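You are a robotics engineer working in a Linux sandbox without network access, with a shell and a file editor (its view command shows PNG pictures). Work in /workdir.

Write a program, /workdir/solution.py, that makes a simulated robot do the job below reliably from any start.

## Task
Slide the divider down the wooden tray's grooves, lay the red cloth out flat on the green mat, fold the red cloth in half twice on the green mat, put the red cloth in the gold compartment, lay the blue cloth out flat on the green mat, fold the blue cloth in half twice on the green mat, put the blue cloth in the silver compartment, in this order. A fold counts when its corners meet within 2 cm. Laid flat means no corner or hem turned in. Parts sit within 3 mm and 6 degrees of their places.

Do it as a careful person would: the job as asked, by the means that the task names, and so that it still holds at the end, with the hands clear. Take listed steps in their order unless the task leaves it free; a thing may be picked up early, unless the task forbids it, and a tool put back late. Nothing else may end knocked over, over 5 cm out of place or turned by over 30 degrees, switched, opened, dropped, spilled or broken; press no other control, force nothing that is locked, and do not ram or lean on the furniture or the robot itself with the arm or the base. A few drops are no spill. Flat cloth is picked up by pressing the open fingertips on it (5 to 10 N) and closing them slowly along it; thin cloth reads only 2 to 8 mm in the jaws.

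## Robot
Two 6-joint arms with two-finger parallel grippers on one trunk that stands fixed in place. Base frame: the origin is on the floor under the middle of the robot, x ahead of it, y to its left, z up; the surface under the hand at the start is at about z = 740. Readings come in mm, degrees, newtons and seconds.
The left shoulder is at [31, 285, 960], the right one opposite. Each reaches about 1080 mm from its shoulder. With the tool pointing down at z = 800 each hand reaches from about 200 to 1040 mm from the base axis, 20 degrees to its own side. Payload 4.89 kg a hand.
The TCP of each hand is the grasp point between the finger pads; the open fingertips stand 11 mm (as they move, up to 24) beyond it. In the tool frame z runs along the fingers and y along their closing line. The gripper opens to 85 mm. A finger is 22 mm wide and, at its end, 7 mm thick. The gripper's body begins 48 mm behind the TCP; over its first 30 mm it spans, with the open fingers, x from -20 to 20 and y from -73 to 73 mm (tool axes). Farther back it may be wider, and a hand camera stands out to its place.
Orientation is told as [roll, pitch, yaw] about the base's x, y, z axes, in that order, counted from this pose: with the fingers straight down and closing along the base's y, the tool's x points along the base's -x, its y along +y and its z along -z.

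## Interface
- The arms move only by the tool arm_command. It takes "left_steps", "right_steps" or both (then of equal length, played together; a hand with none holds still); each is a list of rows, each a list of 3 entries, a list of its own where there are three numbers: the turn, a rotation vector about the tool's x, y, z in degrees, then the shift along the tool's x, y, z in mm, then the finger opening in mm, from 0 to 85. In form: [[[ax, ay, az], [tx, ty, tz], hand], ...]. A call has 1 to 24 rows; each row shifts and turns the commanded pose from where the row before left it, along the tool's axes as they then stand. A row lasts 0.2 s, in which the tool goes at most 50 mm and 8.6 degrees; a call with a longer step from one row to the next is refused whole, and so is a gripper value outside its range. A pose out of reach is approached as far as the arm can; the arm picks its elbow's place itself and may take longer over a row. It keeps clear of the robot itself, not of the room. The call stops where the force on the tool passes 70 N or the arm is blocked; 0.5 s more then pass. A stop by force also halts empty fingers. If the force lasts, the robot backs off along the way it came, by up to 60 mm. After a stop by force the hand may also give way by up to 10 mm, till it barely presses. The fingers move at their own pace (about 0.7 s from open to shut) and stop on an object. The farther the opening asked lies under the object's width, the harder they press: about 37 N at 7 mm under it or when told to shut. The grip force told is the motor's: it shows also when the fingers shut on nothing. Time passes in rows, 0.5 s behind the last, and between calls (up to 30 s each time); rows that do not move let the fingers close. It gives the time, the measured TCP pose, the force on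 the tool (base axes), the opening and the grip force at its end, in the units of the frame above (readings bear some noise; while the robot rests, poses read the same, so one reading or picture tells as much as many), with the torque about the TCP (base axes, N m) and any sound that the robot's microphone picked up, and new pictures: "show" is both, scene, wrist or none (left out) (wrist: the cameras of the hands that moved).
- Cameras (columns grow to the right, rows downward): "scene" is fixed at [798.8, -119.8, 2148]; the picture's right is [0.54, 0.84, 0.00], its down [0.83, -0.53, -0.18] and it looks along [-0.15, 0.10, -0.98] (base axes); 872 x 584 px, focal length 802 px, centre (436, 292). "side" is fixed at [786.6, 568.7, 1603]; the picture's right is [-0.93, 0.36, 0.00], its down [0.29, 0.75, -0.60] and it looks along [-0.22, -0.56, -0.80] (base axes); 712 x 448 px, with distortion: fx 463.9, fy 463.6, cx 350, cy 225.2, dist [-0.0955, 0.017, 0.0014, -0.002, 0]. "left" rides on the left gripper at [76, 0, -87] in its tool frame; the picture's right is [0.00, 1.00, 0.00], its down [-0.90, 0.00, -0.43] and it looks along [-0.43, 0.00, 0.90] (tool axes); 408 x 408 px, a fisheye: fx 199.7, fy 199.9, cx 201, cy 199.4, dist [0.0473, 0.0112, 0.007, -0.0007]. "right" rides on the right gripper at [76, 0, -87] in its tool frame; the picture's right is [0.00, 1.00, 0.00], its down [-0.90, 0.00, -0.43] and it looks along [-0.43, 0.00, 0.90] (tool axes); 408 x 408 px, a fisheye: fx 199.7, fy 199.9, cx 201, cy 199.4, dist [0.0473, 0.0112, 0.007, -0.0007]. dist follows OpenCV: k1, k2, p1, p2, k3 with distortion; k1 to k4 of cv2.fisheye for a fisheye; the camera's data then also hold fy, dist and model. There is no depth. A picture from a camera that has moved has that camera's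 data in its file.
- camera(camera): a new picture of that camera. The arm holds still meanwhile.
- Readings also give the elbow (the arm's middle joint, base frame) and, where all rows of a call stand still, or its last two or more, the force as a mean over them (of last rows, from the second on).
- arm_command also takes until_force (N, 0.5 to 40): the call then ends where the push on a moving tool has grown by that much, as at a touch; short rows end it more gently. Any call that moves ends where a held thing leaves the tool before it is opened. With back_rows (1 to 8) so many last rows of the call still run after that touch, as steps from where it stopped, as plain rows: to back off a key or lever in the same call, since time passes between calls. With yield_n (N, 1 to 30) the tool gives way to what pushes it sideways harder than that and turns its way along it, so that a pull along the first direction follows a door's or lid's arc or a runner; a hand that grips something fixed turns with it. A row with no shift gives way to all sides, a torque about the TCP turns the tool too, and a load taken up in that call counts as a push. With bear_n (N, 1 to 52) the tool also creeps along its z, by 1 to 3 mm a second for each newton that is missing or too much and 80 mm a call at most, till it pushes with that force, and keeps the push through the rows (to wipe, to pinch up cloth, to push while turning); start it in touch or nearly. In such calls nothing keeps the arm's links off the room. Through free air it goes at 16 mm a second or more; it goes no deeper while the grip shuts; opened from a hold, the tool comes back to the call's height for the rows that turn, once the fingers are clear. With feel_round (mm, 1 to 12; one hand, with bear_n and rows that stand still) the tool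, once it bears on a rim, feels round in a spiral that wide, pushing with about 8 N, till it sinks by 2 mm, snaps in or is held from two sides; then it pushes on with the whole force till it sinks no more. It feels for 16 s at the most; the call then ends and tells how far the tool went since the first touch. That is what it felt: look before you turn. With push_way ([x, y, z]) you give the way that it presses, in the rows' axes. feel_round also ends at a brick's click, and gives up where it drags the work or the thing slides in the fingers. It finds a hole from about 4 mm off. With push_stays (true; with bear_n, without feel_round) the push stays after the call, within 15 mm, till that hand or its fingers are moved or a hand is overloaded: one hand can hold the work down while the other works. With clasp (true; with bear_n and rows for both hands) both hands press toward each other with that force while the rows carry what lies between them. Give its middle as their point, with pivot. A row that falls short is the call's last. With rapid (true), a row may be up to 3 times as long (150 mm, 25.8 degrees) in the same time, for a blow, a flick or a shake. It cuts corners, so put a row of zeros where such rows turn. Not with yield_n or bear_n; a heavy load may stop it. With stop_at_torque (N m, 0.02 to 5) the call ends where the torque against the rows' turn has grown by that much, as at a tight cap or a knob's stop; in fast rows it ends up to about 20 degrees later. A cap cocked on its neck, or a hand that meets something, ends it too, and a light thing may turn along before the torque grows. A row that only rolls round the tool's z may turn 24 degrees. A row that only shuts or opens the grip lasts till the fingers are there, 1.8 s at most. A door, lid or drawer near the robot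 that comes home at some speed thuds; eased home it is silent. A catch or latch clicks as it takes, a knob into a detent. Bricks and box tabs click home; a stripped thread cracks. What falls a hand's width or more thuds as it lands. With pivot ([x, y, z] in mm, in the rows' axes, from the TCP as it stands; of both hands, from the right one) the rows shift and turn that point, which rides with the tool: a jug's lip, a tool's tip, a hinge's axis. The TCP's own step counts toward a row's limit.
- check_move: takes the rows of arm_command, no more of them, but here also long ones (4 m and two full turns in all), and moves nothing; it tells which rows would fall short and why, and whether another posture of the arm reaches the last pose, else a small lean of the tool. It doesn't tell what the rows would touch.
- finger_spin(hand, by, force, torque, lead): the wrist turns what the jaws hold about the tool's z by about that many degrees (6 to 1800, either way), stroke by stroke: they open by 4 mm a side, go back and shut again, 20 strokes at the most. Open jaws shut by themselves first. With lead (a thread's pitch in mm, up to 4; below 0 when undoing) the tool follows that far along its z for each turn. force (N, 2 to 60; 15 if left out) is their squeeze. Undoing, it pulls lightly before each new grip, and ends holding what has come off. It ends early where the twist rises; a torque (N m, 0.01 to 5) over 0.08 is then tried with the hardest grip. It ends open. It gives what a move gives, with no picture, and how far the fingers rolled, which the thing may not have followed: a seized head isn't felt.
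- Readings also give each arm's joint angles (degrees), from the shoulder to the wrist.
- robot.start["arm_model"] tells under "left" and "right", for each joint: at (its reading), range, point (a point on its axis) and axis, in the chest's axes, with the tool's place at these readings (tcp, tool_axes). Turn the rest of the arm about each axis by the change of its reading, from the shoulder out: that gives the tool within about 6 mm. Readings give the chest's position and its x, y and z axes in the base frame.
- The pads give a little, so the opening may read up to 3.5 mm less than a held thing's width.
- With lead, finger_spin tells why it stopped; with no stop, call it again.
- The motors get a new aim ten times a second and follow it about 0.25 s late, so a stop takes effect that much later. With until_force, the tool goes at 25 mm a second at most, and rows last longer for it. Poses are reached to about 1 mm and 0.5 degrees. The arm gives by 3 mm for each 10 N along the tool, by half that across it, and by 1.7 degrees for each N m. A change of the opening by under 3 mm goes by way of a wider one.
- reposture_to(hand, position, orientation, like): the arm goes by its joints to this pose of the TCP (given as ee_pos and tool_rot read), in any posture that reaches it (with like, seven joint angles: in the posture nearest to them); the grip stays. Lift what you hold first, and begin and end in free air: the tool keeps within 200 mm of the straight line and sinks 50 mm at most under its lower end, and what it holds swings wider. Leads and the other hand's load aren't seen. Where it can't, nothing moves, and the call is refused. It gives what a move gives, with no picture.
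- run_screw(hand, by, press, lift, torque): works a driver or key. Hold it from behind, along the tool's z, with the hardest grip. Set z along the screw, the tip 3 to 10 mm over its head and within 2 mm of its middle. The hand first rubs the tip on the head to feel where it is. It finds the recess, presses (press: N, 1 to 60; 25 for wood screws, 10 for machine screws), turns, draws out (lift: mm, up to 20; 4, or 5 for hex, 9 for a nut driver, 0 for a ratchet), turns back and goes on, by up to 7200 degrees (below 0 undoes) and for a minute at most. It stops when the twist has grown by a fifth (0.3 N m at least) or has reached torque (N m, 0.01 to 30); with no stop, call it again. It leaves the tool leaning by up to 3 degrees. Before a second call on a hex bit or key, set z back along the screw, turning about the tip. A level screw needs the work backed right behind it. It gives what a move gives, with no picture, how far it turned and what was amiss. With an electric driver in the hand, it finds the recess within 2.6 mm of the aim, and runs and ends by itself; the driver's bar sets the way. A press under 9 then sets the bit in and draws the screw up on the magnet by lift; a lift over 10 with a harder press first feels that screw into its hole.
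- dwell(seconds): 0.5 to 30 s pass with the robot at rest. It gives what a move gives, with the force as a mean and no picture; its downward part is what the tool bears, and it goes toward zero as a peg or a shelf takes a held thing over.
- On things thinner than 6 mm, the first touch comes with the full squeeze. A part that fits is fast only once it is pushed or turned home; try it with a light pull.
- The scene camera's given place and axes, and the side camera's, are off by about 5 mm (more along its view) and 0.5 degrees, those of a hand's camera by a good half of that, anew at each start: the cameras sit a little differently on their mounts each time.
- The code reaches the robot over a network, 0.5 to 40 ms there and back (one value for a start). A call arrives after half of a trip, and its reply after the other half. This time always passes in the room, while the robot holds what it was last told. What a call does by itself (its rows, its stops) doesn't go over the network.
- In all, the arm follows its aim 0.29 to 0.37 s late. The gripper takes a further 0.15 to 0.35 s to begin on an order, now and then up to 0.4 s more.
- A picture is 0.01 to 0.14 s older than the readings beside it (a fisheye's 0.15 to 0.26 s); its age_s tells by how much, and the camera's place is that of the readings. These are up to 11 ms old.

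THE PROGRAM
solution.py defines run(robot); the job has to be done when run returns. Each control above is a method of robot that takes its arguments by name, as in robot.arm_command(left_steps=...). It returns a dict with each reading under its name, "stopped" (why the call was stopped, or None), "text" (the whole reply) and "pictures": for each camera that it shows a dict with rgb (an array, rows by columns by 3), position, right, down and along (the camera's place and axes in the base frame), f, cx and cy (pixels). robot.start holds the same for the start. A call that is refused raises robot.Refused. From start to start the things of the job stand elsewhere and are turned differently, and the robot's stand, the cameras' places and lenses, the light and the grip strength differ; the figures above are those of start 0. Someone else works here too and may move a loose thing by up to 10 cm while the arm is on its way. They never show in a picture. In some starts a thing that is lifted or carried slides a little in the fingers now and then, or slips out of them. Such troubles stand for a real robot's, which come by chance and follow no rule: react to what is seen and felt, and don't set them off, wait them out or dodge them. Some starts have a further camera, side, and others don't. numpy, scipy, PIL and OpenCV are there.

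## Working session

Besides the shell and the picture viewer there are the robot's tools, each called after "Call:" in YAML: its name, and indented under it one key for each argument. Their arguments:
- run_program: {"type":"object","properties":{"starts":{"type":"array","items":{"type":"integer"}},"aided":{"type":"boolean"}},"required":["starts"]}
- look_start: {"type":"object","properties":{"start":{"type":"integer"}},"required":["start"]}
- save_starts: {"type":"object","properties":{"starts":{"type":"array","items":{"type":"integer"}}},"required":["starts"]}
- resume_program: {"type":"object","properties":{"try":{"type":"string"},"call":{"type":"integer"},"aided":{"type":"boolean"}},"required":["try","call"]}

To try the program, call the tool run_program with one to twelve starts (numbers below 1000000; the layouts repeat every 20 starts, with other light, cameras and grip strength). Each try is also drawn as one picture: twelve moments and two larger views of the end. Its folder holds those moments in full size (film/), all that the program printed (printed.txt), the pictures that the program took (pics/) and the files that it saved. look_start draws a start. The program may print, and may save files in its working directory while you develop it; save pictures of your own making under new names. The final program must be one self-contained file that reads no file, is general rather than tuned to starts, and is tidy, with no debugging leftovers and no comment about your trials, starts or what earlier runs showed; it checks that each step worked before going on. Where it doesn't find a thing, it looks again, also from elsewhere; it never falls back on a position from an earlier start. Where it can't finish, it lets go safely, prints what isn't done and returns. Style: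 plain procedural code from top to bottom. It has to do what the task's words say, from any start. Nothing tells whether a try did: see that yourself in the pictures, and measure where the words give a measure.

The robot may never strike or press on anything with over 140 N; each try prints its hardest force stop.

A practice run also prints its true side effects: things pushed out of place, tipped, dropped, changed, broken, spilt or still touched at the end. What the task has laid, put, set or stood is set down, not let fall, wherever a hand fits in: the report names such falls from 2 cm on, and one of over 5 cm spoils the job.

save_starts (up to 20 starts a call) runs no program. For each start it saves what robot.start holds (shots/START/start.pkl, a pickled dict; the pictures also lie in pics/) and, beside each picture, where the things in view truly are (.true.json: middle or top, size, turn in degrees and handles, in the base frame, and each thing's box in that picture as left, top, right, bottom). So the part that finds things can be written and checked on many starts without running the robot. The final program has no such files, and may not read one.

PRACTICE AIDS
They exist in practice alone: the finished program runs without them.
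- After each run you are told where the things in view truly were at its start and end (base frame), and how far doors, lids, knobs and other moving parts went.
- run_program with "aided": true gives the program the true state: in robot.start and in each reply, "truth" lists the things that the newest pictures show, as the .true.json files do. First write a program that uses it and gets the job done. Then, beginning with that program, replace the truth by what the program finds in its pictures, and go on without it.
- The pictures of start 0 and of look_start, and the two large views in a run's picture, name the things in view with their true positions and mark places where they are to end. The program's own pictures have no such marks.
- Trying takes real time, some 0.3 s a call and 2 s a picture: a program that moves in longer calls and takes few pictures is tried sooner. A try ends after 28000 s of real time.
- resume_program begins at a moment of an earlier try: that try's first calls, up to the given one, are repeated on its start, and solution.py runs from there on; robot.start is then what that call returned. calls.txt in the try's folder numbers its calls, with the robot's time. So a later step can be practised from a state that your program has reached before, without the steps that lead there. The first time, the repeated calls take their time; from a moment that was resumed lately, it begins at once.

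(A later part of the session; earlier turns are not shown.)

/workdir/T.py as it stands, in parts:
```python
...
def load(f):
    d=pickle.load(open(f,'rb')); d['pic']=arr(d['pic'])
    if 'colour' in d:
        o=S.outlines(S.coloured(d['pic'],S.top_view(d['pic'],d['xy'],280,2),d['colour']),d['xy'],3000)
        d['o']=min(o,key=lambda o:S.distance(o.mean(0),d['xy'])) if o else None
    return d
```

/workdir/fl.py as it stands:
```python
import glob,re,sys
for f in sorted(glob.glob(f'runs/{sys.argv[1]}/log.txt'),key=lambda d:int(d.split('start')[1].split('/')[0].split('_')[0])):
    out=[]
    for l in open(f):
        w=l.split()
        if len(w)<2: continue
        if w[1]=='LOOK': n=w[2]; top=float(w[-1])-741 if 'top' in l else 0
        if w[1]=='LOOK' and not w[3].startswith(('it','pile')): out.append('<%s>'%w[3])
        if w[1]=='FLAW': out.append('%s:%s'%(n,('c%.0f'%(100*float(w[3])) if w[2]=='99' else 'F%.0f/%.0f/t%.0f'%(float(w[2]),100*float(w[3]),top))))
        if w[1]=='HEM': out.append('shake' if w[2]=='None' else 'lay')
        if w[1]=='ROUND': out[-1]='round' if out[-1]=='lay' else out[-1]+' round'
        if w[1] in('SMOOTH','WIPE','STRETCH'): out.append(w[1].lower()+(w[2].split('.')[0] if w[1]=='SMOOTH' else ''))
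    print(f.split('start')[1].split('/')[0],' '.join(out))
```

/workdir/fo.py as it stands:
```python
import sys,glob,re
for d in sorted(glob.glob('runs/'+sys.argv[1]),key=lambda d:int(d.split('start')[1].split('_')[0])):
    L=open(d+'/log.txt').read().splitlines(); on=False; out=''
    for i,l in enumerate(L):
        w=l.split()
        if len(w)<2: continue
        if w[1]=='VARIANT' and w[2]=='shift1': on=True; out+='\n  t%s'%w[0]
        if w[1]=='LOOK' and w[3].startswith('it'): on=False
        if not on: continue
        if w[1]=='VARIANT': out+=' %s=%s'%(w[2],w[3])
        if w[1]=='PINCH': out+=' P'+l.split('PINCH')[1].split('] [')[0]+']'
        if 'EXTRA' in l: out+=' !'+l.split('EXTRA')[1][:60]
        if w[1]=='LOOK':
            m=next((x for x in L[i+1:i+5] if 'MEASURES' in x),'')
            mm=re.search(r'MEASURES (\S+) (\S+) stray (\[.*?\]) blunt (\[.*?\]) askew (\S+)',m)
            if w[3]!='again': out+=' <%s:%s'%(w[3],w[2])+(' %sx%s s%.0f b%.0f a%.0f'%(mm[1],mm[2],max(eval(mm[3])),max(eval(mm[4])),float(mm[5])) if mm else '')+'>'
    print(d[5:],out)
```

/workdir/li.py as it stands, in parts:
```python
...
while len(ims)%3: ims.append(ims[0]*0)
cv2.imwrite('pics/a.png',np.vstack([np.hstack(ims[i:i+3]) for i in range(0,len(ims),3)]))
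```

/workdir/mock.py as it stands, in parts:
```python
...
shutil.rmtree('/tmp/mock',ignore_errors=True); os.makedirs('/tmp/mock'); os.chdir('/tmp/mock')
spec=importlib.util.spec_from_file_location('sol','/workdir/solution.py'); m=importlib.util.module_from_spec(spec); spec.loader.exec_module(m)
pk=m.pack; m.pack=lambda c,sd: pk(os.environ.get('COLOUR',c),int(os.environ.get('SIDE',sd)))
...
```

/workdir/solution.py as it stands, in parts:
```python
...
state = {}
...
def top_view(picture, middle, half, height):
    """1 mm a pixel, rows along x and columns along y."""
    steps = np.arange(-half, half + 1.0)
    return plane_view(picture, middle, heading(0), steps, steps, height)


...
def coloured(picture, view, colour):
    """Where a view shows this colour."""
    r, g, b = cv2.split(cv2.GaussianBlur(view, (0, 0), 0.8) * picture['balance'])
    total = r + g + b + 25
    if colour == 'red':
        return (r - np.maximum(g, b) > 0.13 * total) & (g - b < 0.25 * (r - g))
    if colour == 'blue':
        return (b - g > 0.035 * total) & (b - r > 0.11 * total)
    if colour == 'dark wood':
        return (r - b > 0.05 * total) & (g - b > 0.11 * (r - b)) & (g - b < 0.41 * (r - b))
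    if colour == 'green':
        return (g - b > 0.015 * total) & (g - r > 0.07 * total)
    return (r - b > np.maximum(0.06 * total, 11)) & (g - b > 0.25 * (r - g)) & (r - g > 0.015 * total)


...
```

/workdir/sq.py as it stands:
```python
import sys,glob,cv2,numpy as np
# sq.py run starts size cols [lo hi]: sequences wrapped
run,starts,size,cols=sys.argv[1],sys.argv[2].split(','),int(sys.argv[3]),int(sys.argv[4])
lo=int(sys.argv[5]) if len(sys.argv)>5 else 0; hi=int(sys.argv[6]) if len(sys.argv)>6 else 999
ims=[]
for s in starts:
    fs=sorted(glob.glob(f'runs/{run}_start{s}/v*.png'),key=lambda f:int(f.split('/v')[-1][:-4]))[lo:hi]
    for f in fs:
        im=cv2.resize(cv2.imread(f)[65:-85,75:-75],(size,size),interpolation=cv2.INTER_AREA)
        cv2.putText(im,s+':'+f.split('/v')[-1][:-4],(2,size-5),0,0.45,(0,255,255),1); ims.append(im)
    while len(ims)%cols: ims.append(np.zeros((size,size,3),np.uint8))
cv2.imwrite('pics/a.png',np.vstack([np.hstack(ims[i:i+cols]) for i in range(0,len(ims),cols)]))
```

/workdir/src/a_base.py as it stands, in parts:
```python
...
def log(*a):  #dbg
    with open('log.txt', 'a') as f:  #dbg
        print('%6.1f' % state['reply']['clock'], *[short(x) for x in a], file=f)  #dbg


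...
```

```bash
cd /workdir; for s in 0 9 11; do echo == $s; grep -E " (HELD|DIVIDER|PLATE|WIDTH|HANDOVER|DEPTH|ENTER|PROUD) " runs/019_start$s/log.txt | cut -c1-200 | head -36; done; python3 gs.py 019 | cut -c1-300
```

```text
== 0
  30.5 DIVIDER None None [[853.0, 51.0, 767.0], -119.0]
  32.2 DIVIDER [853.1, 51.0] -118.8 [[853.0, 51.0, 767.0], -119.0]
  44.1 HELD 4.8 [[587.0, 329.0, 821.0], -90.0, 0] [[614.0, 330.0, 760.0], -90.0, 0]
  48.7 ENTER 0 False -0.2
  54.5 DEPTH 4.1
  65.1 PROUD True -0.8
== 9
  30.7 DIVIDER [842.8, 94.9] -97.0 [[843.0, 95.0, 767.0], -98.0]
  32.1 DIVIDER [842.5, 95.2] -97.6 [[843.0, 95.0, 767.0], -98.0]
  43.9 HELD 4.5 [[590.0, 332.0, 824.0], -90.0, 0] [[614.0, 330.0, 760.0], -90.0, 0]
  48.5 ENTER 0 False -0.8
  54.4 DEPTH 0.73
  64.8 PROUD True -0.97
== 11
  29.7 DIVIDER [826.3, 27.5] -85.0 [[827.0, 27.0, 767.0], -85.0]
  31.1 DIVIDER [826.8, 27.5] -85.1 [[827.0, 27.0, 767.0], -85.0]
  44.0 HELD 0.0 [[584.0, 322.0, 779.0], -77.0, 93] [[590.0, 392.0, 760.0], -80.0, 0]
  51.0 PLATE [[601.8, 247.7, 804.0], [565.6, 399.3, 745.8]] [[584.0, 322.0, 779.0], -77.0, 93]
  52.7 PLATE [[601.6, 248.1, 805.6], [565.6, 399.4, 745.5]] [[584.0, 322.0, 779.0], -77.0, 93]
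  60.9 WIDTH 46.1
  78.7 PLATE None [[614.0, 18.0, 744.0], 20.0, 90]
  89.3 DIVIDER None None [[614.0, 18.0, 744.0], 20.0]
  97.2 DIVIDER None None [[614.0, 18.0, 744.0], 20.0]
 102.7 DIVIDER None None [[614.0, 18.0, 744.0], 20.0]
 112.8 PLATE None [[614.0, 18.0, 744.0], 20.0, 90]
 121.0 DIVIDER None None [[614.0, 18.0, 744.0], 20.0]
 126.6 DIVIDER None None [[614.0, 18.0, 744.0], 20.0]
 132.2 DIVIDER None None [[614.0, 18.0, 744.0], 20.0]
 142.2 PLATE None [[614.0, 18.0, 744.0], 20.0, 90]
 150.4 DIVIDER None None [[614.0, 18.0, 744.0], 20.0]
 155.8 DIVIDER None None [[614.0, 18.0, 744.0], 20.0]
 161.3 DIVIDER None None [[614.0, 18.0, 744.0], 20.0]
 171.3 PLATE None [[614.0, 18.0, 744.0], 20.0, 90]
 179.6 DIVIDER None None [[614.0, 18.0, 744.0], 20.0]
 185.1 DIVIDER None None [[614.0, 18.0, 744.0], 20.0]
 190.7 DIVIDER None None [[614.0, 18.0, 744.0], 20.0]
 200.9 PLATE None [[614.0, 18.0, 744.0], 20.0, 90]
 209.4 DIVIDER None None [[614.0, 18.0, 744.0], 20.0]
 214.8 DIVIDER None None [[614.0, 18.0, 744.0], 20.0]
 220.3 DIVIDER None None [[614.0, 18.0, 744.0], 20.0]
 230.7 PLATE None [[614.0, 18.0, 744.0], 20.0, 90]
 239.2 DIVIDER None None [[614.0, 18.0, 744.0], 20.0]
 244.8 DIVIDER None None [[614.0, 18.0, 744.0], 20.0]
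 250.6 DIVIDER None None [[614.0, 18.0, 744.0], 20.0]
 260.8 PLATE None [[614.0, 18.0, 744.0], 20.0, 90]
 269.1 DIVIDER None None [[614.0, 18.0, 744.0], 20.0]
 274.7 DIVIDER None None [[614.0, 18.0, 744.0], 20.0]
 280.2 DIVIDER None None [[614.0, 18.0, 744.0], 20.0]
 290.4 PLATE None [[614.0, 18.0, 744.0], 20.0, 90]
 298.8 DIVIDER None None [[614.0, 18.0, 744.0], 20.0]
('fold1', 'flat', 35) {'ok': 14}
('fold1', 'flat', 42) {'ok': 8}
('fold2', 'flat', 35) {'ok': 6, 'miss': 1}
('fold2', 'flat', 42) {'strut': 2, 'ok': 13, 'one': 3}
('lay', 'flat', 28) {'ok': 66, 'miss': 5, 'one': 1}
('lay', 'flat', 35) {'ok': 3, 'miss': 3}
('lay', 'heap', 28) {'ok': 85, 'miss': 11, 'strut': 5, 'one': 3}
('lay', 'heap', 35) {'ok': 4}
('shake', 'heap', 28) {'ok': 3, 'miss': 1}
('shake', 'heap', 35) {'ok': 38, 'miss': 4, 'strut': 2}
('shake', 'heap', 42) {'ok': 1}
('stow', 'flat', 28) {'ok': 6}
('stow', 'flat', 35) {'ok': 7, 'strut': 3}
52 ['SQUEEZE 4.5 [[2.1, 0.0]] [[0.0, 27.5]]', 'SQUEEZE 4.5 [[1.6, 0.9]] [[0.3, 32.5]]', 'SQUEEZE 4.5 [[4.1, 11.0]] [[2.9, 38.5]]', 'SQUEEZE 4.5 [[3.2, 10.5]] [[2.4, 38.7]]', 'SQUEEZE 4.5 [[1.7, 0.1]] [[0.3, 31.2]]', 'SQUEEZE 4.5 [[3.0, 2.8]] [[2.5, 20.6]]']
```

```bash
cd /workdir; awk '$1>31 && $1<47' runs/019_start11/log.txt | cut -c1-330; cat > /tmp/t.py <<'E'
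import sys; sys.path.insert(0,'/workdir')
import numpy as np, importlib.util,pickle,cv2,glob
spec=importlib.util.spec_from_file_location('sol','/workdir/solution.py'); m=importlib.util.module_from_spec(spec); spec.loader.exec_module(m)
m.state.update(z=741.,mat=np.array([614,15.]))
fs=sorted(glob.glob('runs/019_start11/s0[7-9]*')+glob.glob('runs/019_start11/s1[0-3]*'))[:7]
ims=[]
for g in fs:
    p=pickle.load(open(g,'rb'))['pic']; im=p['rgb'][:,:,::-1].copy(); im=cv2.resize(im,(300,300)); cv2.putText(im,g[17:],(2,15),0,0.45,(0,255,255),1); ims.append(im)
v=m.top_view(p,m.state['mat'],150,5); print(fs[-1]); 
g=[f for f in fs if 'plate.pkl' in f][-1]; p=pickle.load(open(g,'rb'))['pic']; v=m.top_view(p,m.state['mat'],150,5)[:300,:300]
ims.append(np.dstack([m.coloured(p,v,'dark wood').astype(np.uint8)*255]*3))
c=(v[140:160,140:160]*p['balance']).reshape(-1,3); print(g,c.mean(0),p['balance'])
cv2.imwrite('pics/a.png',np.vstack([np.hstack(ims[:4]),np.hstack(ims[4:])]))
E
python3 /tmp/t.py
```

```text
  31.1 move 3 real 2 | l e[0, -1, 0] p[826.3, 26.8, 849.7] r[0, 0, -85] f[0, 0, 0] o85.3 g0 | r e[-2, 0, -1] p[518.3, -420.3, 998.8] r[0, 0, 45] f[0, 0, 1] o85.2 g0
  31.1 BAR width 5.1 end [819.8, 108.7]
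  31.1 DIVIDER [826.8, 27.5] -85.1 [[827.0, 27.0, 767.0], -85.0]
  32.8 move 1 real 2 | l e[0, 0, 0] p[826.4, 27.5, 824.8] r[0, 0, -85] f[0, -1, 0] o29.3 g0
  35.2 move 9 real 2 | l e[0, 0, 0] p[827.1, 27.6, 789.6] r[0, 0, -85] f[1, 0, 0] o29.3 g0
  37.5 move 4 real 3 | l e[0, 0, 0] p[827.1, 27.6, 789.6] r[0, 0, -85] f[0, 1, 0] o4.7 g27
  38.8 move 3 real 3 | l e[0, -1, 1] p[827.0, 26.8, 810.5] r[0, 0, -85] f[0, 0, 0] o4.7 g28
  39.7 move 1 real 1 | l e[0, -1, 0] p[826.9, 27.0, 844.8] r[0, 0, -85] f[0, 0, -1] o4.7 g27
  43.1 move 15 real 6 | l e[1, -2, 1] p[590.0, 329.8, 848.3] r[0, 0, -90] f[0, 0, 0] o0.0 g24 EXTRA stopped in row 15 (left hand): the held thing left the tool; the commanded pose is now the measured one
  44.0 move 1 real 2 | l e[0, 0, 1] p[588.4, 331.9, 848.3] r[0, 0, -90] f[0, 0, 0] o0.0 g24
  44.0 HELD 0.0 [[584.0, 322.0, 779.0], -77.0, 93] [[590.0, 392.0, 760.0], -80.0, 0]
runs/019_start11/s13_search_divider_in.pkl
runs/019_start11/s12_plate.pkl [168.09285  108.63484  109.954666] [1.0617284 0.8902691 1.0696517]
```

View /workdir/pics/a.png

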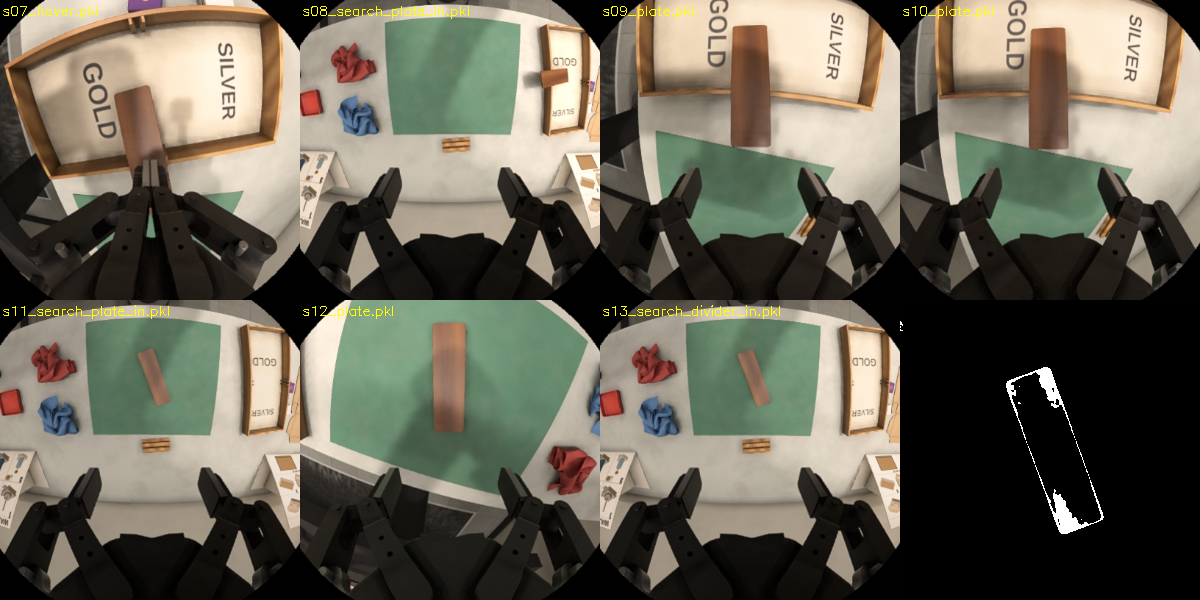

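```bash
cd /workdir; python3 fo.py '019_*' | cut -c1-250 | grep -v "^019_start[57] *$"; python3 tg.py '019_*' 'again|stowed' 250 6 110 >/dev/null
```

```text
019_start0 
  t312.1 shift1=0 P [1.8, 2.3] <once:13 125.6x253.2 s2 b5 a6> opening2=42 inset=-2 P [1.8, 1.2] <after:14 146.9x152.5 s21 b34 a87> P [1.9]
  t503.4 shift1=2 P [2.0, 1.8] <once:22 124.0x256.3 s3 b4 a2> opening2=42 inset=0 P [5.2, 2.4] <after:23 123.6x133.4 s2 b3 a4> opening3=28 P [1.9, 2.5] path=plumb <stowed:25>
019_start1 
  t170.9 shift1=0 P [2.0, 2.1] <once:7 124.6x257.2 s2 b4 a1> opening2=36 inset=0 P [1.7, 2.9] <after:8 131.6x141.8 s14 b15 a18> opening3=28 P [2.1, 3.0] path=plumb <stowed:10>
019_start2 
  t478.8 shift1=2 P [2.0, 1.9] <once:18 124.6x254.6 s2 b3 a2> opening2=42 inset=-2 P [10.1, 2.3] <after:19 131.9x138.4 s18 b12 a17> P [1.5]
019_start3 
  t392.1 shift1=0 P [1.8, 1.7] <once:16 125.1x257.6 s2 b5 a2> opening2=42 inset=-2 P [2.2, 1.9] <after:17 127.0x132.3 s6 b7 a0> opening3=34 P [8.6, 2.3] path=plumb <stowed:19>
019_start4 
  t501.8 shift1=2 P [2.0, 1.8] <once:20 123.0x255.2 s2 b4 a1> opening2=42 inset=-2 P [1.1, 2.5] ! stopped in row 10 (left hand): the held thing left the tool <after:21 121.1x132.9 s10 b12 a10> opening3=34 P [2.3, 2.7] path=plumb <stowed:23>
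019_start6 
  t360.8 shift1=0 P [1.5, 1.7] <once:10 123.8x254.1 s4 b5 a1> opening2=42 inset=-2 P [1.7, 2.1] <after:11 124.7x141.5 s12 b13 a8> opening3=28 P [1.7, 2.7] path=plumb <stowed:13>
019_start8 
  t242.7 shift1=2 P [1.9, 2.0] <once:10 124.2x254.3 s2 b4 a4> opening2=42 inset=0 P [1.4, 1.6] <after:11 132.9x143.1 s21 b24 a43> P [0.2]
019_start9 
  t243.5 shift1=2 P [2.1, 2.0] <once:10 124.6x254.4 s2 b5 a3> opening2=36 inset=0 P [2.9, 2.5] <after:11 126.4x129.6 s2 b5 a7> opening3=34 P [2.7, 2.4] path=rim <stowed:13>
019_start10 
  t230.3 shift1=0 P [2.2, 1.9] <once:10 124.6x255.1 s3 b5 a0> opening2=42 inset=-2 P [6.9, 1.9] <after:11 124.2x135.5 s12 b11 a16> opening3=34 P [8.1, 1.9] path=plumb <stowed:13>
019_start11 
  t526.4 shift1=0 P [1.9, 2.0] <once:12 126.5x253.7 s3 b6 a2> opening2=42 inset=-2 P [1.7, 2.4] <after:13 126.0x127.8 s12 b12 a20> opening3=34 P [2.0, 7.3] ! stopped in row 4 (right hand): the held thing left the tool path=rim <stowed:15>
```

View /workdir/pics/a.png

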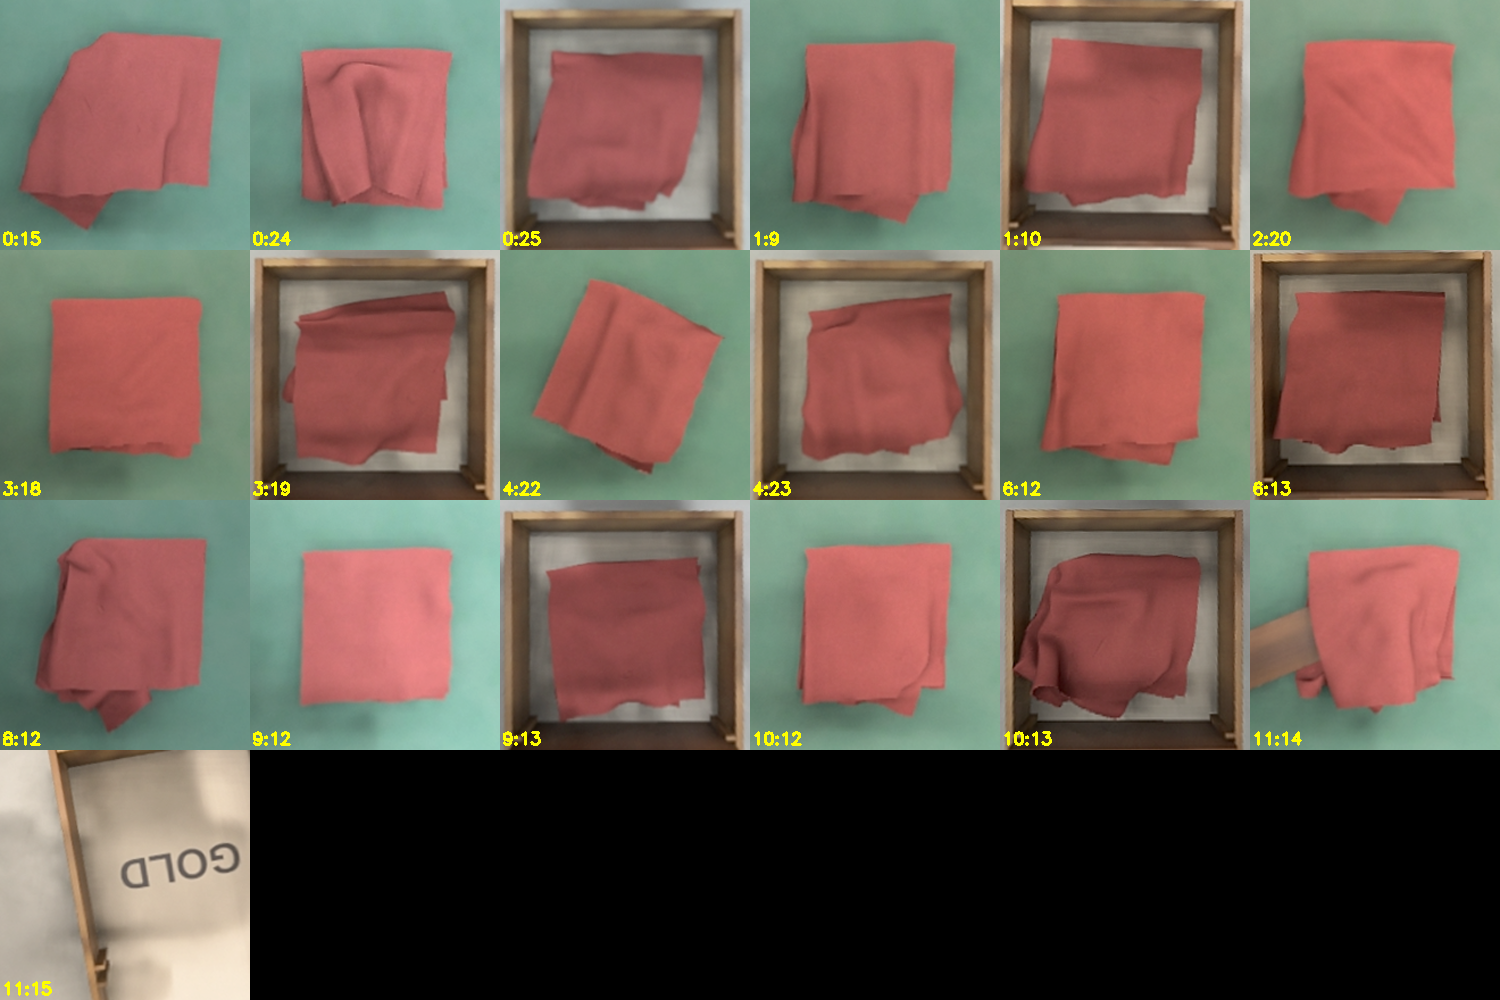

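```bash
cd /workdir; python3 fl.py '015_*' | cut -c1-520; python3 fl.py '014_*' | cut -c1-420; python3 sq.py 019 0,3,5 150 10 1 21
```

```text
0 2:c20 shake 3:c30 lay 4:c66 lay 5:c85 smooth75 6:F25/93/t17 lay 7:F23/91/t15 lay 8:c86 smooth75 9:F19/96/t20 lay 10:F19/93/t16 smooth75 11:F6/98/t9 <once> <after>
1 2:c20 shake 3:c52 lay 4:c48 lay 5:c36 lay 6:c85 smooth52 7:F29/92/t16 lay 8:F25/89/t16 smooth75 9:F17/95/t26 lay 10:F21/92/t17 smooth75 11:F5/98/t9 <once> <after> <after> <again> 16:c28 lay 17:c38 lay 18:F25/90/t25 smooth48 19:F5/97/t10 <once> <after>
2 2:c20 shake 3:c42 lay 4:c43 lay 5:c52 round 6:c52 lay 7:c52 lay 8:c39 lay 9:c56 round 10:c60 lay 11:F23/90/t23 smooth75 12:F9/97/t11 lay 13:F12/94/t14 smooth75 14:F8/98/t10 <once> <after> <again> <stowed> 20:c24 shake
3 2:c20 shake 3:c35 lay 4:c84 smooth30 5:c86 round 6:c86 lay 7:F8/96/t14 smooth75 8:F5/97/t13 <once> <after> <again> <again> <stowed> 15:c24 shake 16:c45 lay 17:F20/93/t15 smooth64 18:F8/99/t12 <once> <after> <again> <stowed>
4 2:c20 shake 3:c42 shake 4:c46 lay 5:c74 round 6:c79 lay 7:c82 smooth75 8:F9/97/t10 lay 9:F15/94/t12 smooth75 10:F8/97/t10 <once> <after> <after> <again> 15:c29 lay 16:c57 lay 17:c86 smooth75 18:F13/95/t13 lay 19:F33/89/t21 smooth75 20:F11/96/t13 lay
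5 2:c19 shake 3:c40 lay 4:c46 lay 5:c36 shake 6:c42 lay 7:c65 lay 8:c36 shake 9:c37 lay 10:c55 lay 11:c85 round 12:c85 lay 13:c47 shake 14:c46 shake 15:c62 round
6 2:c20 shake 3:c40 shake 4:c45 lay 5:c65 round 6:c69 lay 7:c72 lay 8:F30/90/t22 smooth44 9:F29/96/t15 round 10:F34/92/t15 lay 11:c32 lay 12:c32 shake 13:c29 lay 14:c29 lay 15:c55 shake 16:c55 lay 17:c70 round 18:c71 lay
7 2:c20 shake 3:c51 lay 4:c73 lay 5:F12/94/t18 smooth75 6:F12/97/t10 lay 7:F11/96/t14 smooth75 8:F6/98/t8 <once> <after> <after> <after> <again> <stowed> 16:c24 shake 18:c27 shake 20:c29 shake 21:c37 lay
8 2:c20 shake 3:c44 lay 4:c72 lay 5:F22/91/t17 smooth35 6:F11/96/t12 lay 7:c87 smooth75 8:F9/97/t11 lay 9:F12/94/t15 smooth75 10:F5/97/t10 <once> <after> <after> <after> 15:c45 lay 16:c46 lay 17:c42 shake 18:c44 lay 19:F15/94/t14 smooth47
9 2:c19 shake 3:c44 lay 4:c81 smooth50 5:c86 lay 6:F23/90/t19 smooth75 7:F6/97/t12 <once> <after> 10:c37 lay 11:c39 lay 12:c51 lay 13:c76 round 14:c79 lay 15:c84 smooth75 16:c87 lay 17:c80 smooth75 18:c87 lay
10 2:c20 shake 3:c36 shake 4:c49 lay 5:c43 shake 6:c43 lay 7:c76 lay 8:F26/89/t20 smooth75 9:F8/97/t12 <once> <after> <again> 13:c27 lay 14:c62 round 15:c62 round 16:c62 lay 17:c86 smooth75 18:F8/96/t12 <once> <after> <again> <stowed>
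13 2:c20 shake 3:c34 shake 4:c50 round 5:c52 shake 6:c62 round 7:c61 lay 8:c75 lay 9:c86 smooth75 10:F7/98/t11 <once> <after> <after> <again> <stowed> 17:c24 shake 19:c26 shake 20:c37 lay
0 2:c20 shake 3:c42 shake 4:c35 lay 5:c40 lay 6:c42 lay 7:c42 lay 8:c80 lay 9:c83 lay 10:c80 lay 11:c77 lay 12:c83 smooth45 13:F29/90/t16 lay 14:F20/91/t15 smooth45 15:F6/95/t11 <once> <once> <once> <again> <stowed>
1 2:c20 shake 3:c46 lay 4:c66 lay 5:F24/88/t25 smooth45 6:F18/95/t21 wipe 7:c87 lay 8:F13/90/t13 wipe 9:F14/93/t11 wipe 10:F16/91/t11 wipe 11:F10/95/t9 wipe 12:F11/92/t11 round 13:F24/92/t14 lay 14:F7/95/t13 <once> <once> <once> <again> 19:c27 lay 20:c52 round
2 2:c20 shake 3:c37 shake 4:c49 lay 5:F20/88/t18 smooth45 6:F7/95/t12 wipe 7:F17/89/t15 wipe 8:F18/92/t11 wipe 9:F20/89/t21 wipe 10:F12/93/t12 lay 11:F36/89/t21 smooth45 12:F10/95/t13 wipe 13:F16/89/t17 wipe 14:c87 round 15:c85 lay 16:F25/90/t17 smooth45 17:F10/94/t12 <once> <once> <once> <again> <stowed>
3 2:c20 shake 3:c45 lay 4:c46 shake 5:c46 shake 6:c27 shake 7:c28 shake 8:c35 lay 9:c84 smooth45 10:F29/91/t17 lay 11:F31/89/t20 lay 12:c86 smooth45 13:F19/93/t18 wipe 14:c87 lay 15:c85 lay 16:c86 smooth45 17:F22/92/t19 wipe 18:c87 lay 19:F26/90/t17 smooth45
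4 2:c20 shake 3:c38 shake 4:c34 shake 5:c51 round 6:c53 lay 7:c83 smooth45 8:c88 lay 9:c87 smooth45 10:F20/93/t17 wipe 11:c58 round 12:c65 lay 13:F20/90/t19 smooth45 14:F8/96/t13 wipe 15:c85 lay 16:c86 smooth45 17:F25/90/t16 lay 18:F14/92/t14 smooth45 19:F8/94/t13 <once> <once> <once> <again> <stowed>
5 2:c19 shake 3:c38 shake 4:c67 lay 5:F22/90/t25 smooth45 6:F14/96/t22 wipe 7:c57 round 8:c63 round 9:c59 lay 10:c33 lay 12:c35 shake 13:c26 lay 14:c43 lay 15:c46 shake 16:c46 shake 18:c42 lay 19:c39 lay
6 2:c20 shake 3:c45 lay 4:c58 round 5:c56 lay 6:c86 smooth45 7:F2/98/t11 <once> <once> <once> <again> <stowed> 14:c24 shake 15:c39 lay 16:c46 shake 17:c41 lay 18:c46 shake 19:c41 shake
7 2:c20 shake 3:c52 lay 4:c66 round 5:c68 lay 6:c78 lay 7:F6/97/t13 <once> <once> <once> <again> <stowed> 14:c25 shake 16:c26 shake 17:c37 shake 18:c57 lay 19:F13/96/t12 smooth45
8 2:c20 shake 3:c40 lay 4:c76 lay 5:F36/91/t23 smooth40 6:F3/99/t11 <once> <once> <once> <again> 11:c29 lay 12:c44 shake 13:c58 round 14:c60 lay 15:F17/91/t19 smooth45 16:F7/96/t10 wipe 17:F6/96/t10 <once> 19:c35 lay 20:F17/91/t14 smooth45
9 2:c19 shake 3:c52 round 4:c52 round 5:c53 lay 6:c53 shake 7:c52 lay 8:c52 lay 9:c61 lay 10:c88 smooth45 11:F9/96/t22 wipe 12:F8/96/t22 wipe 13:F19/89/t21 wipe 14:F17/92/t19 wipe 15:F8/94/t20 lay 16:c84 smooth45 17:F6/96/t12 <once> <once> <once> <again>
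10 2:c20 shake 3:c37 shake 4:c38 lay 5:c64 lay 6:c58 lay 7:F25/88/t22 smooth45 8:F23/91/t20 wipe 9:F20/89/t15 wipe 10:F18/90/t16 wipe 11:F18/90/t15 wipe 12:F18/88/t20 lay 13:F13/90/t17 smooth45 14:F11/94/t14 wipe 15:c85 lay 16:F21/90/t18 smooth45 17:F8/94/t12 <once> <once> <once> <again> <stowed>
11 2:c20 shake 3:c44 lay 4:c78 lay 5:c88 smooth45 6:F11/96/t13 wipe 7:c35 shake 8:c41 lay 9:c40 shake 10:c56 lay 11:c84 smooth45 12:c86 round 13:c86 lay 14:F21/88/t24 smooth45 15:F7/96/t11 <once> 17:c42 lay 18:c76 lay
```

View /workdir/pics/a.png

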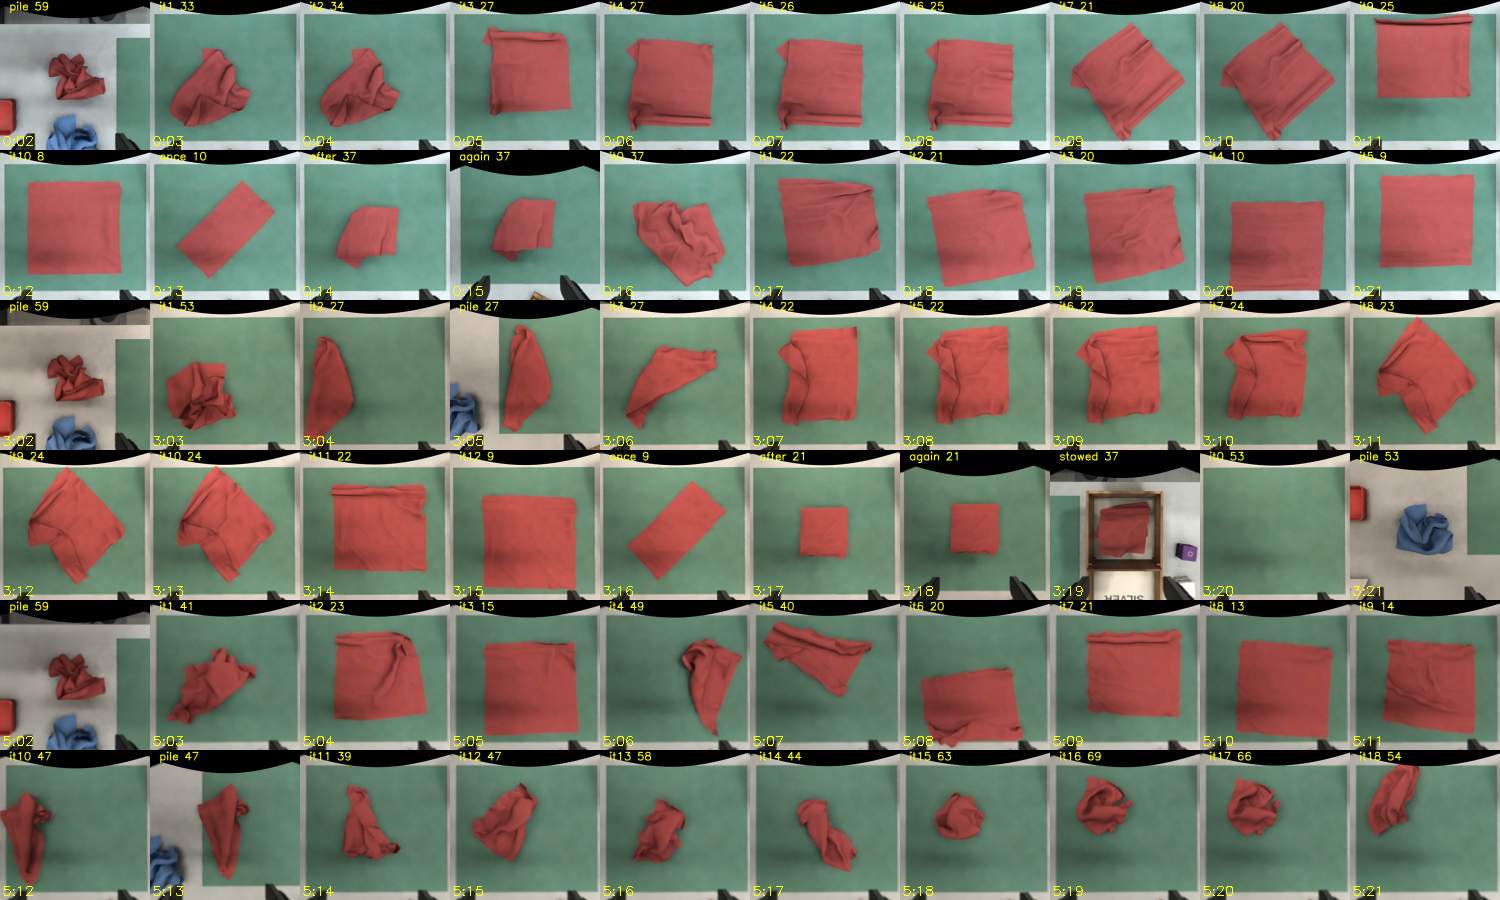

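```bash
cd /workdir; cat > seg.py <<'E'
import sys,re
run,a,b=sys.argv[1],int(sys.argv[2]),int(sys.argv[3]); on=False
for l in open(f'runs/{run}/log.txt'):
    w=l.split()
    if len(w)>2 and w[1]=='LOOK':
        if int(w[2])==a: on=True
        if int(w[2])==b: break
    if on:
        l=re.sub(r' real \d+','',l); l=re.sub(r' r\[.*?\]','',l); l=re.sub(r'; the commanded.*','',l)
        if len(sys.argv)>4: l=re.sub(r' e\[.*?\] p\[(\S+), (\S+), (\S+)\]',r' z\3',l)
        print(l.rstrip()[:200])
E
python3 seg.py 019_start0 6 8 z; python3 seg.py 019_start3 7 9 z
```

```text
 178.4 LOOK 6 it4 area 50533.0 box [250.4, 234.5] mid [630.4, 0.5] top 768.0
 178.4 FLAW 99 0.783
 178.4 HEM [[524.0, 112.0], [536.7, -120.6], [0.999, 0.055]]
 182.3 move 15 | l z808.7 f[0, 0, 0] o27.4 g0 | r z808.2 f[1, -1, 0] o28.1 g0
 183.4 move 2 | l z769.8 f[0, 0, 0] o27.4 g0 | r z769.2 f[1, 0, 0] o28.1 g0
 184.5 move 2 | l z766.5 f[-1, 0, 4] o27.4 g0 | r z766.1 f[0, 0, 5] o28.1 g1
 184.5 MOMENT [[[0.04, -0.02, 0.04], [-0.6, -0.5, 4.5]], [[0.02, 0.13, 0.02], [-0.3, 0.0, 5.1]]]
 188.0 move 6 | l z766.9 f[-1, 0, 7] o1.9 g15 | r z766.7 f[0, 0, 6] o0.4 g1
 188.0 PINCH [1.9, 0.4] [15, 1]
 189.1 move 2 | l z766.9 f[0, 1, 5] o1.9 g16 | r z766.7 f[-2, -1, 5] o0.0 g1
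 191.6 move 8 | l z766.5 f[0, 0, 5] o28.1 g0 | r z766.4 f[1, -1, 3] o28.2 g0
 192.9 move 3 | l z865.8 f[0, 0, -1] o28.1 g0 | r z865.1 f[1, 0, 0] o28.2 g0
 196.3 move 14 | r z934.4 f[0, 0, 0] o85.3 g0 | l z997.2 f[1, 1, 0] o28.1 g0
 196.3 LOOK 7 it5 area 50541.9 box [248.4, 236.5] mid [629.7, 1.2] top 767.0
 196.3 FLAW 99 0.783
 196.3 HEM [[522.8, 112.4], [537.4, -120.5], [0.998, 0.062]]
 200.3 move 15 | l z808.2 f[-1, 0, 0] o35.5 g0 | r z810.1 f[0, -1, 0] o34.9 g0
 201.4 move 2 | l z769.9 f[0, 0, 0] o35.5 g0 | r z769.7 f[0, 0, 0] o34.9 g0
 202.5 move 2 | l z765.6 f[0, 0, 3] o35.5 g0 | r z765.8 f[-1, 1, 5] o34.9 g1
 203.6 move 2 | l z765.5 f[-1, 0, 8] o35.5 g0 | r z765.7 f[-1, 0, 7] o35.6 g1
 203.6 MOMENT [[[0.04, 0.06, -0.02], [-1.0, -0.2, 7.6]], [[-0.02, 0.18, 0.03], [-1.1, -0.3, 7.4]]]
 207.3 move 8 | l z766.7 f[-1, 1, 7] o2.2 g8 | r z766.7 f[0, 1, 7] o1.4 g0
 209.5 move 2 | r z767.1 f[0, 0, 1] o4.8 g0
 211.0 move 2 | r z766.7 f[0, 0, 1] o0.1 g29
 211.0 SQUEEZE 4.5 [[1.4, 0.2]] [[0.1, 29.0]]
 211.0 PINCH [2.2, 0.1] [8, 29]
 212.1 move 2 | l z766.8 f[0, 0, 3] o2.2 g8 | r z766.6 f[-1, -1, 4] o0.1 g29
 219.6 move 8 | l z765.7 f[-1, 0, 5] o35.1 g0 | r z765.8 f[0, 0, 5] o35.1 g0
 220.8 move 3 | l z863.2 f[0, 1, 0] o35.1 g0 | r z863.1 f[0, 1, 1] o34.8 g0
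 224.3 move 14 | r z933.7 f[1, 1, 0] o85.2 g0 | l z997.6 f[-1, 1, 0] o35.1 g0
 195.2 LOOK 7 it4 area 48146.2 box [257.4, 219.5] mid [602.2, 2.1] top 763.0
 195.2 FLAW 99 0.746
 195.2 HEM [[467.6, 102.7], [536.6, -114.4], [0.953, 0.303]]
 199.3 move 16 | l z809.5 f[-1, 0, 1] o28.0 g0 | r z808.5 f[0, 0, 1] o28.1 g0
 200.4 move 2 | l z769.6 f[-1, 0, 0] o28.0 g0 | r z769.6 f[1, 0, 0] o28.1 g0
 201.4 move 2 | l z766.4 f[0, 1, 5] o28.4 g0 | r z766.3 f[-1, 0, 5] o28.1 g0
 201.4 MOMENT [[[-0.05, 0.05, 0.0], [-0.5, 1.1, 5.0]], [[0.03, 0.07, 0.03], [-0.8, 0.5, 4.6]]]
 204.3 move 6 | l z766.8 f[2, -1, 7] o2.3 g7 | r z766.7 f[-2, 0, 9] o1.9 g2
 206.4 move 2 | r z767.3 f[-1, 0, 0] o3.7 g0
 208.1 move 2 | r z767.0 f[0, 0, 2] o0.1 g40
 208.1 SQUEEZE 4.5 [[1.9, 2.4]] [[0.1, 40.3]]
 208.1 PINCH [2.3, 0.1] [7, 40]
 209.1 move 2 | l z766.8 f[0, 0, 5] o2.3 g7 | r z766.9 f[-1, -1, 5] o0.1 g41
 212.6 move 8 | l z766.4 f[1, 1, 3] o27.7 g0 | r z766.6 f[0, 0, 4] o27.5 g0
 213.8 move 3 | l z863.6 f[-1, 0, 1] o27.7 g0 | r z865.7 f[0, 1, 0] o27.9 g0
 217.5 move 15 | r z934.0 f[0, 0, -1] o85.3 g0 | l z999.8 f[0, 0, 0] o27.7 g0
 217.5 LOOK 8 it5 area 46946.6 box [251.0, 227.3] mid [597.0, 7.7] top 763.0
 217.5 FLAW 99 0.728
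 217.5 HEM [[467.4, 104.5], [536.9, -117.2], [0.954, 0.299]]
 221.6 move 16 | l z807.6 f[1, 0, 0] o34.8 g0 | r z809.2 f[0, 0, 1] o34.7 g0
 222.7 move 2 | l z771.2 f[0, 0, 0] o34.8 g0 | r z769.8 f[0, 0, 0] o34.7 g0
 223.7 move 2 | l z766.2 f[0, -1, 0] o34.8 g0 | r z765.8 f[-1, 0, 3] o34.7 g1
 224.8 move 2 | l z765.7 f[-2, 1, 9] o35.2 g1 | r z765.7 f[0, -1, 7] o34.7 g2
 224.8 MOMENT [[[0.02, 0.0, 0.01], [-1.9, 1.2, 9.3]], [[-0.08, 0.18, -0.01], [0.0, -1.1, 7.4]]]
 227.8 move 8 | l z766.7 f[-2, 1, 6] o1.9 g9 | r z766.7 f[0, 1, 7] o1.5 g0
 229.3 move 2 | r z767.1 f[0, 0, 0] o4.0 g0
 230.7 move 2 | r z766.7 f[-1, 0, 2] o0.0 g33
 230.7 SQUEEZE 4.5 [[1.5, 0.0]] [[0.0, 32.8]]
 230.7 PINCH [1.9, 0.0] [9, 33]
 231.8 move 2 | l z766.7 f[-1, -1, 2] o1.9 g9 | r z766.6 f[0, 0, 4] o0.0 g33
 240.1 move 8 | l z765.8 f[0, 0, 4] o35.2 g0 | r z766.1 f[1, -1, 4] o34.9 g0
 241.3 move 3 | l z865.1 f[-1, 0, 1] o35.2 g0 | r z862.7 f[0, 0, -1] o34.9 g0
 245.0 move 15 | r z933.8 f[0, 0, -1] o84.9 g0 | l z998.1 f[0, 0, 0] o35.2 g0
```

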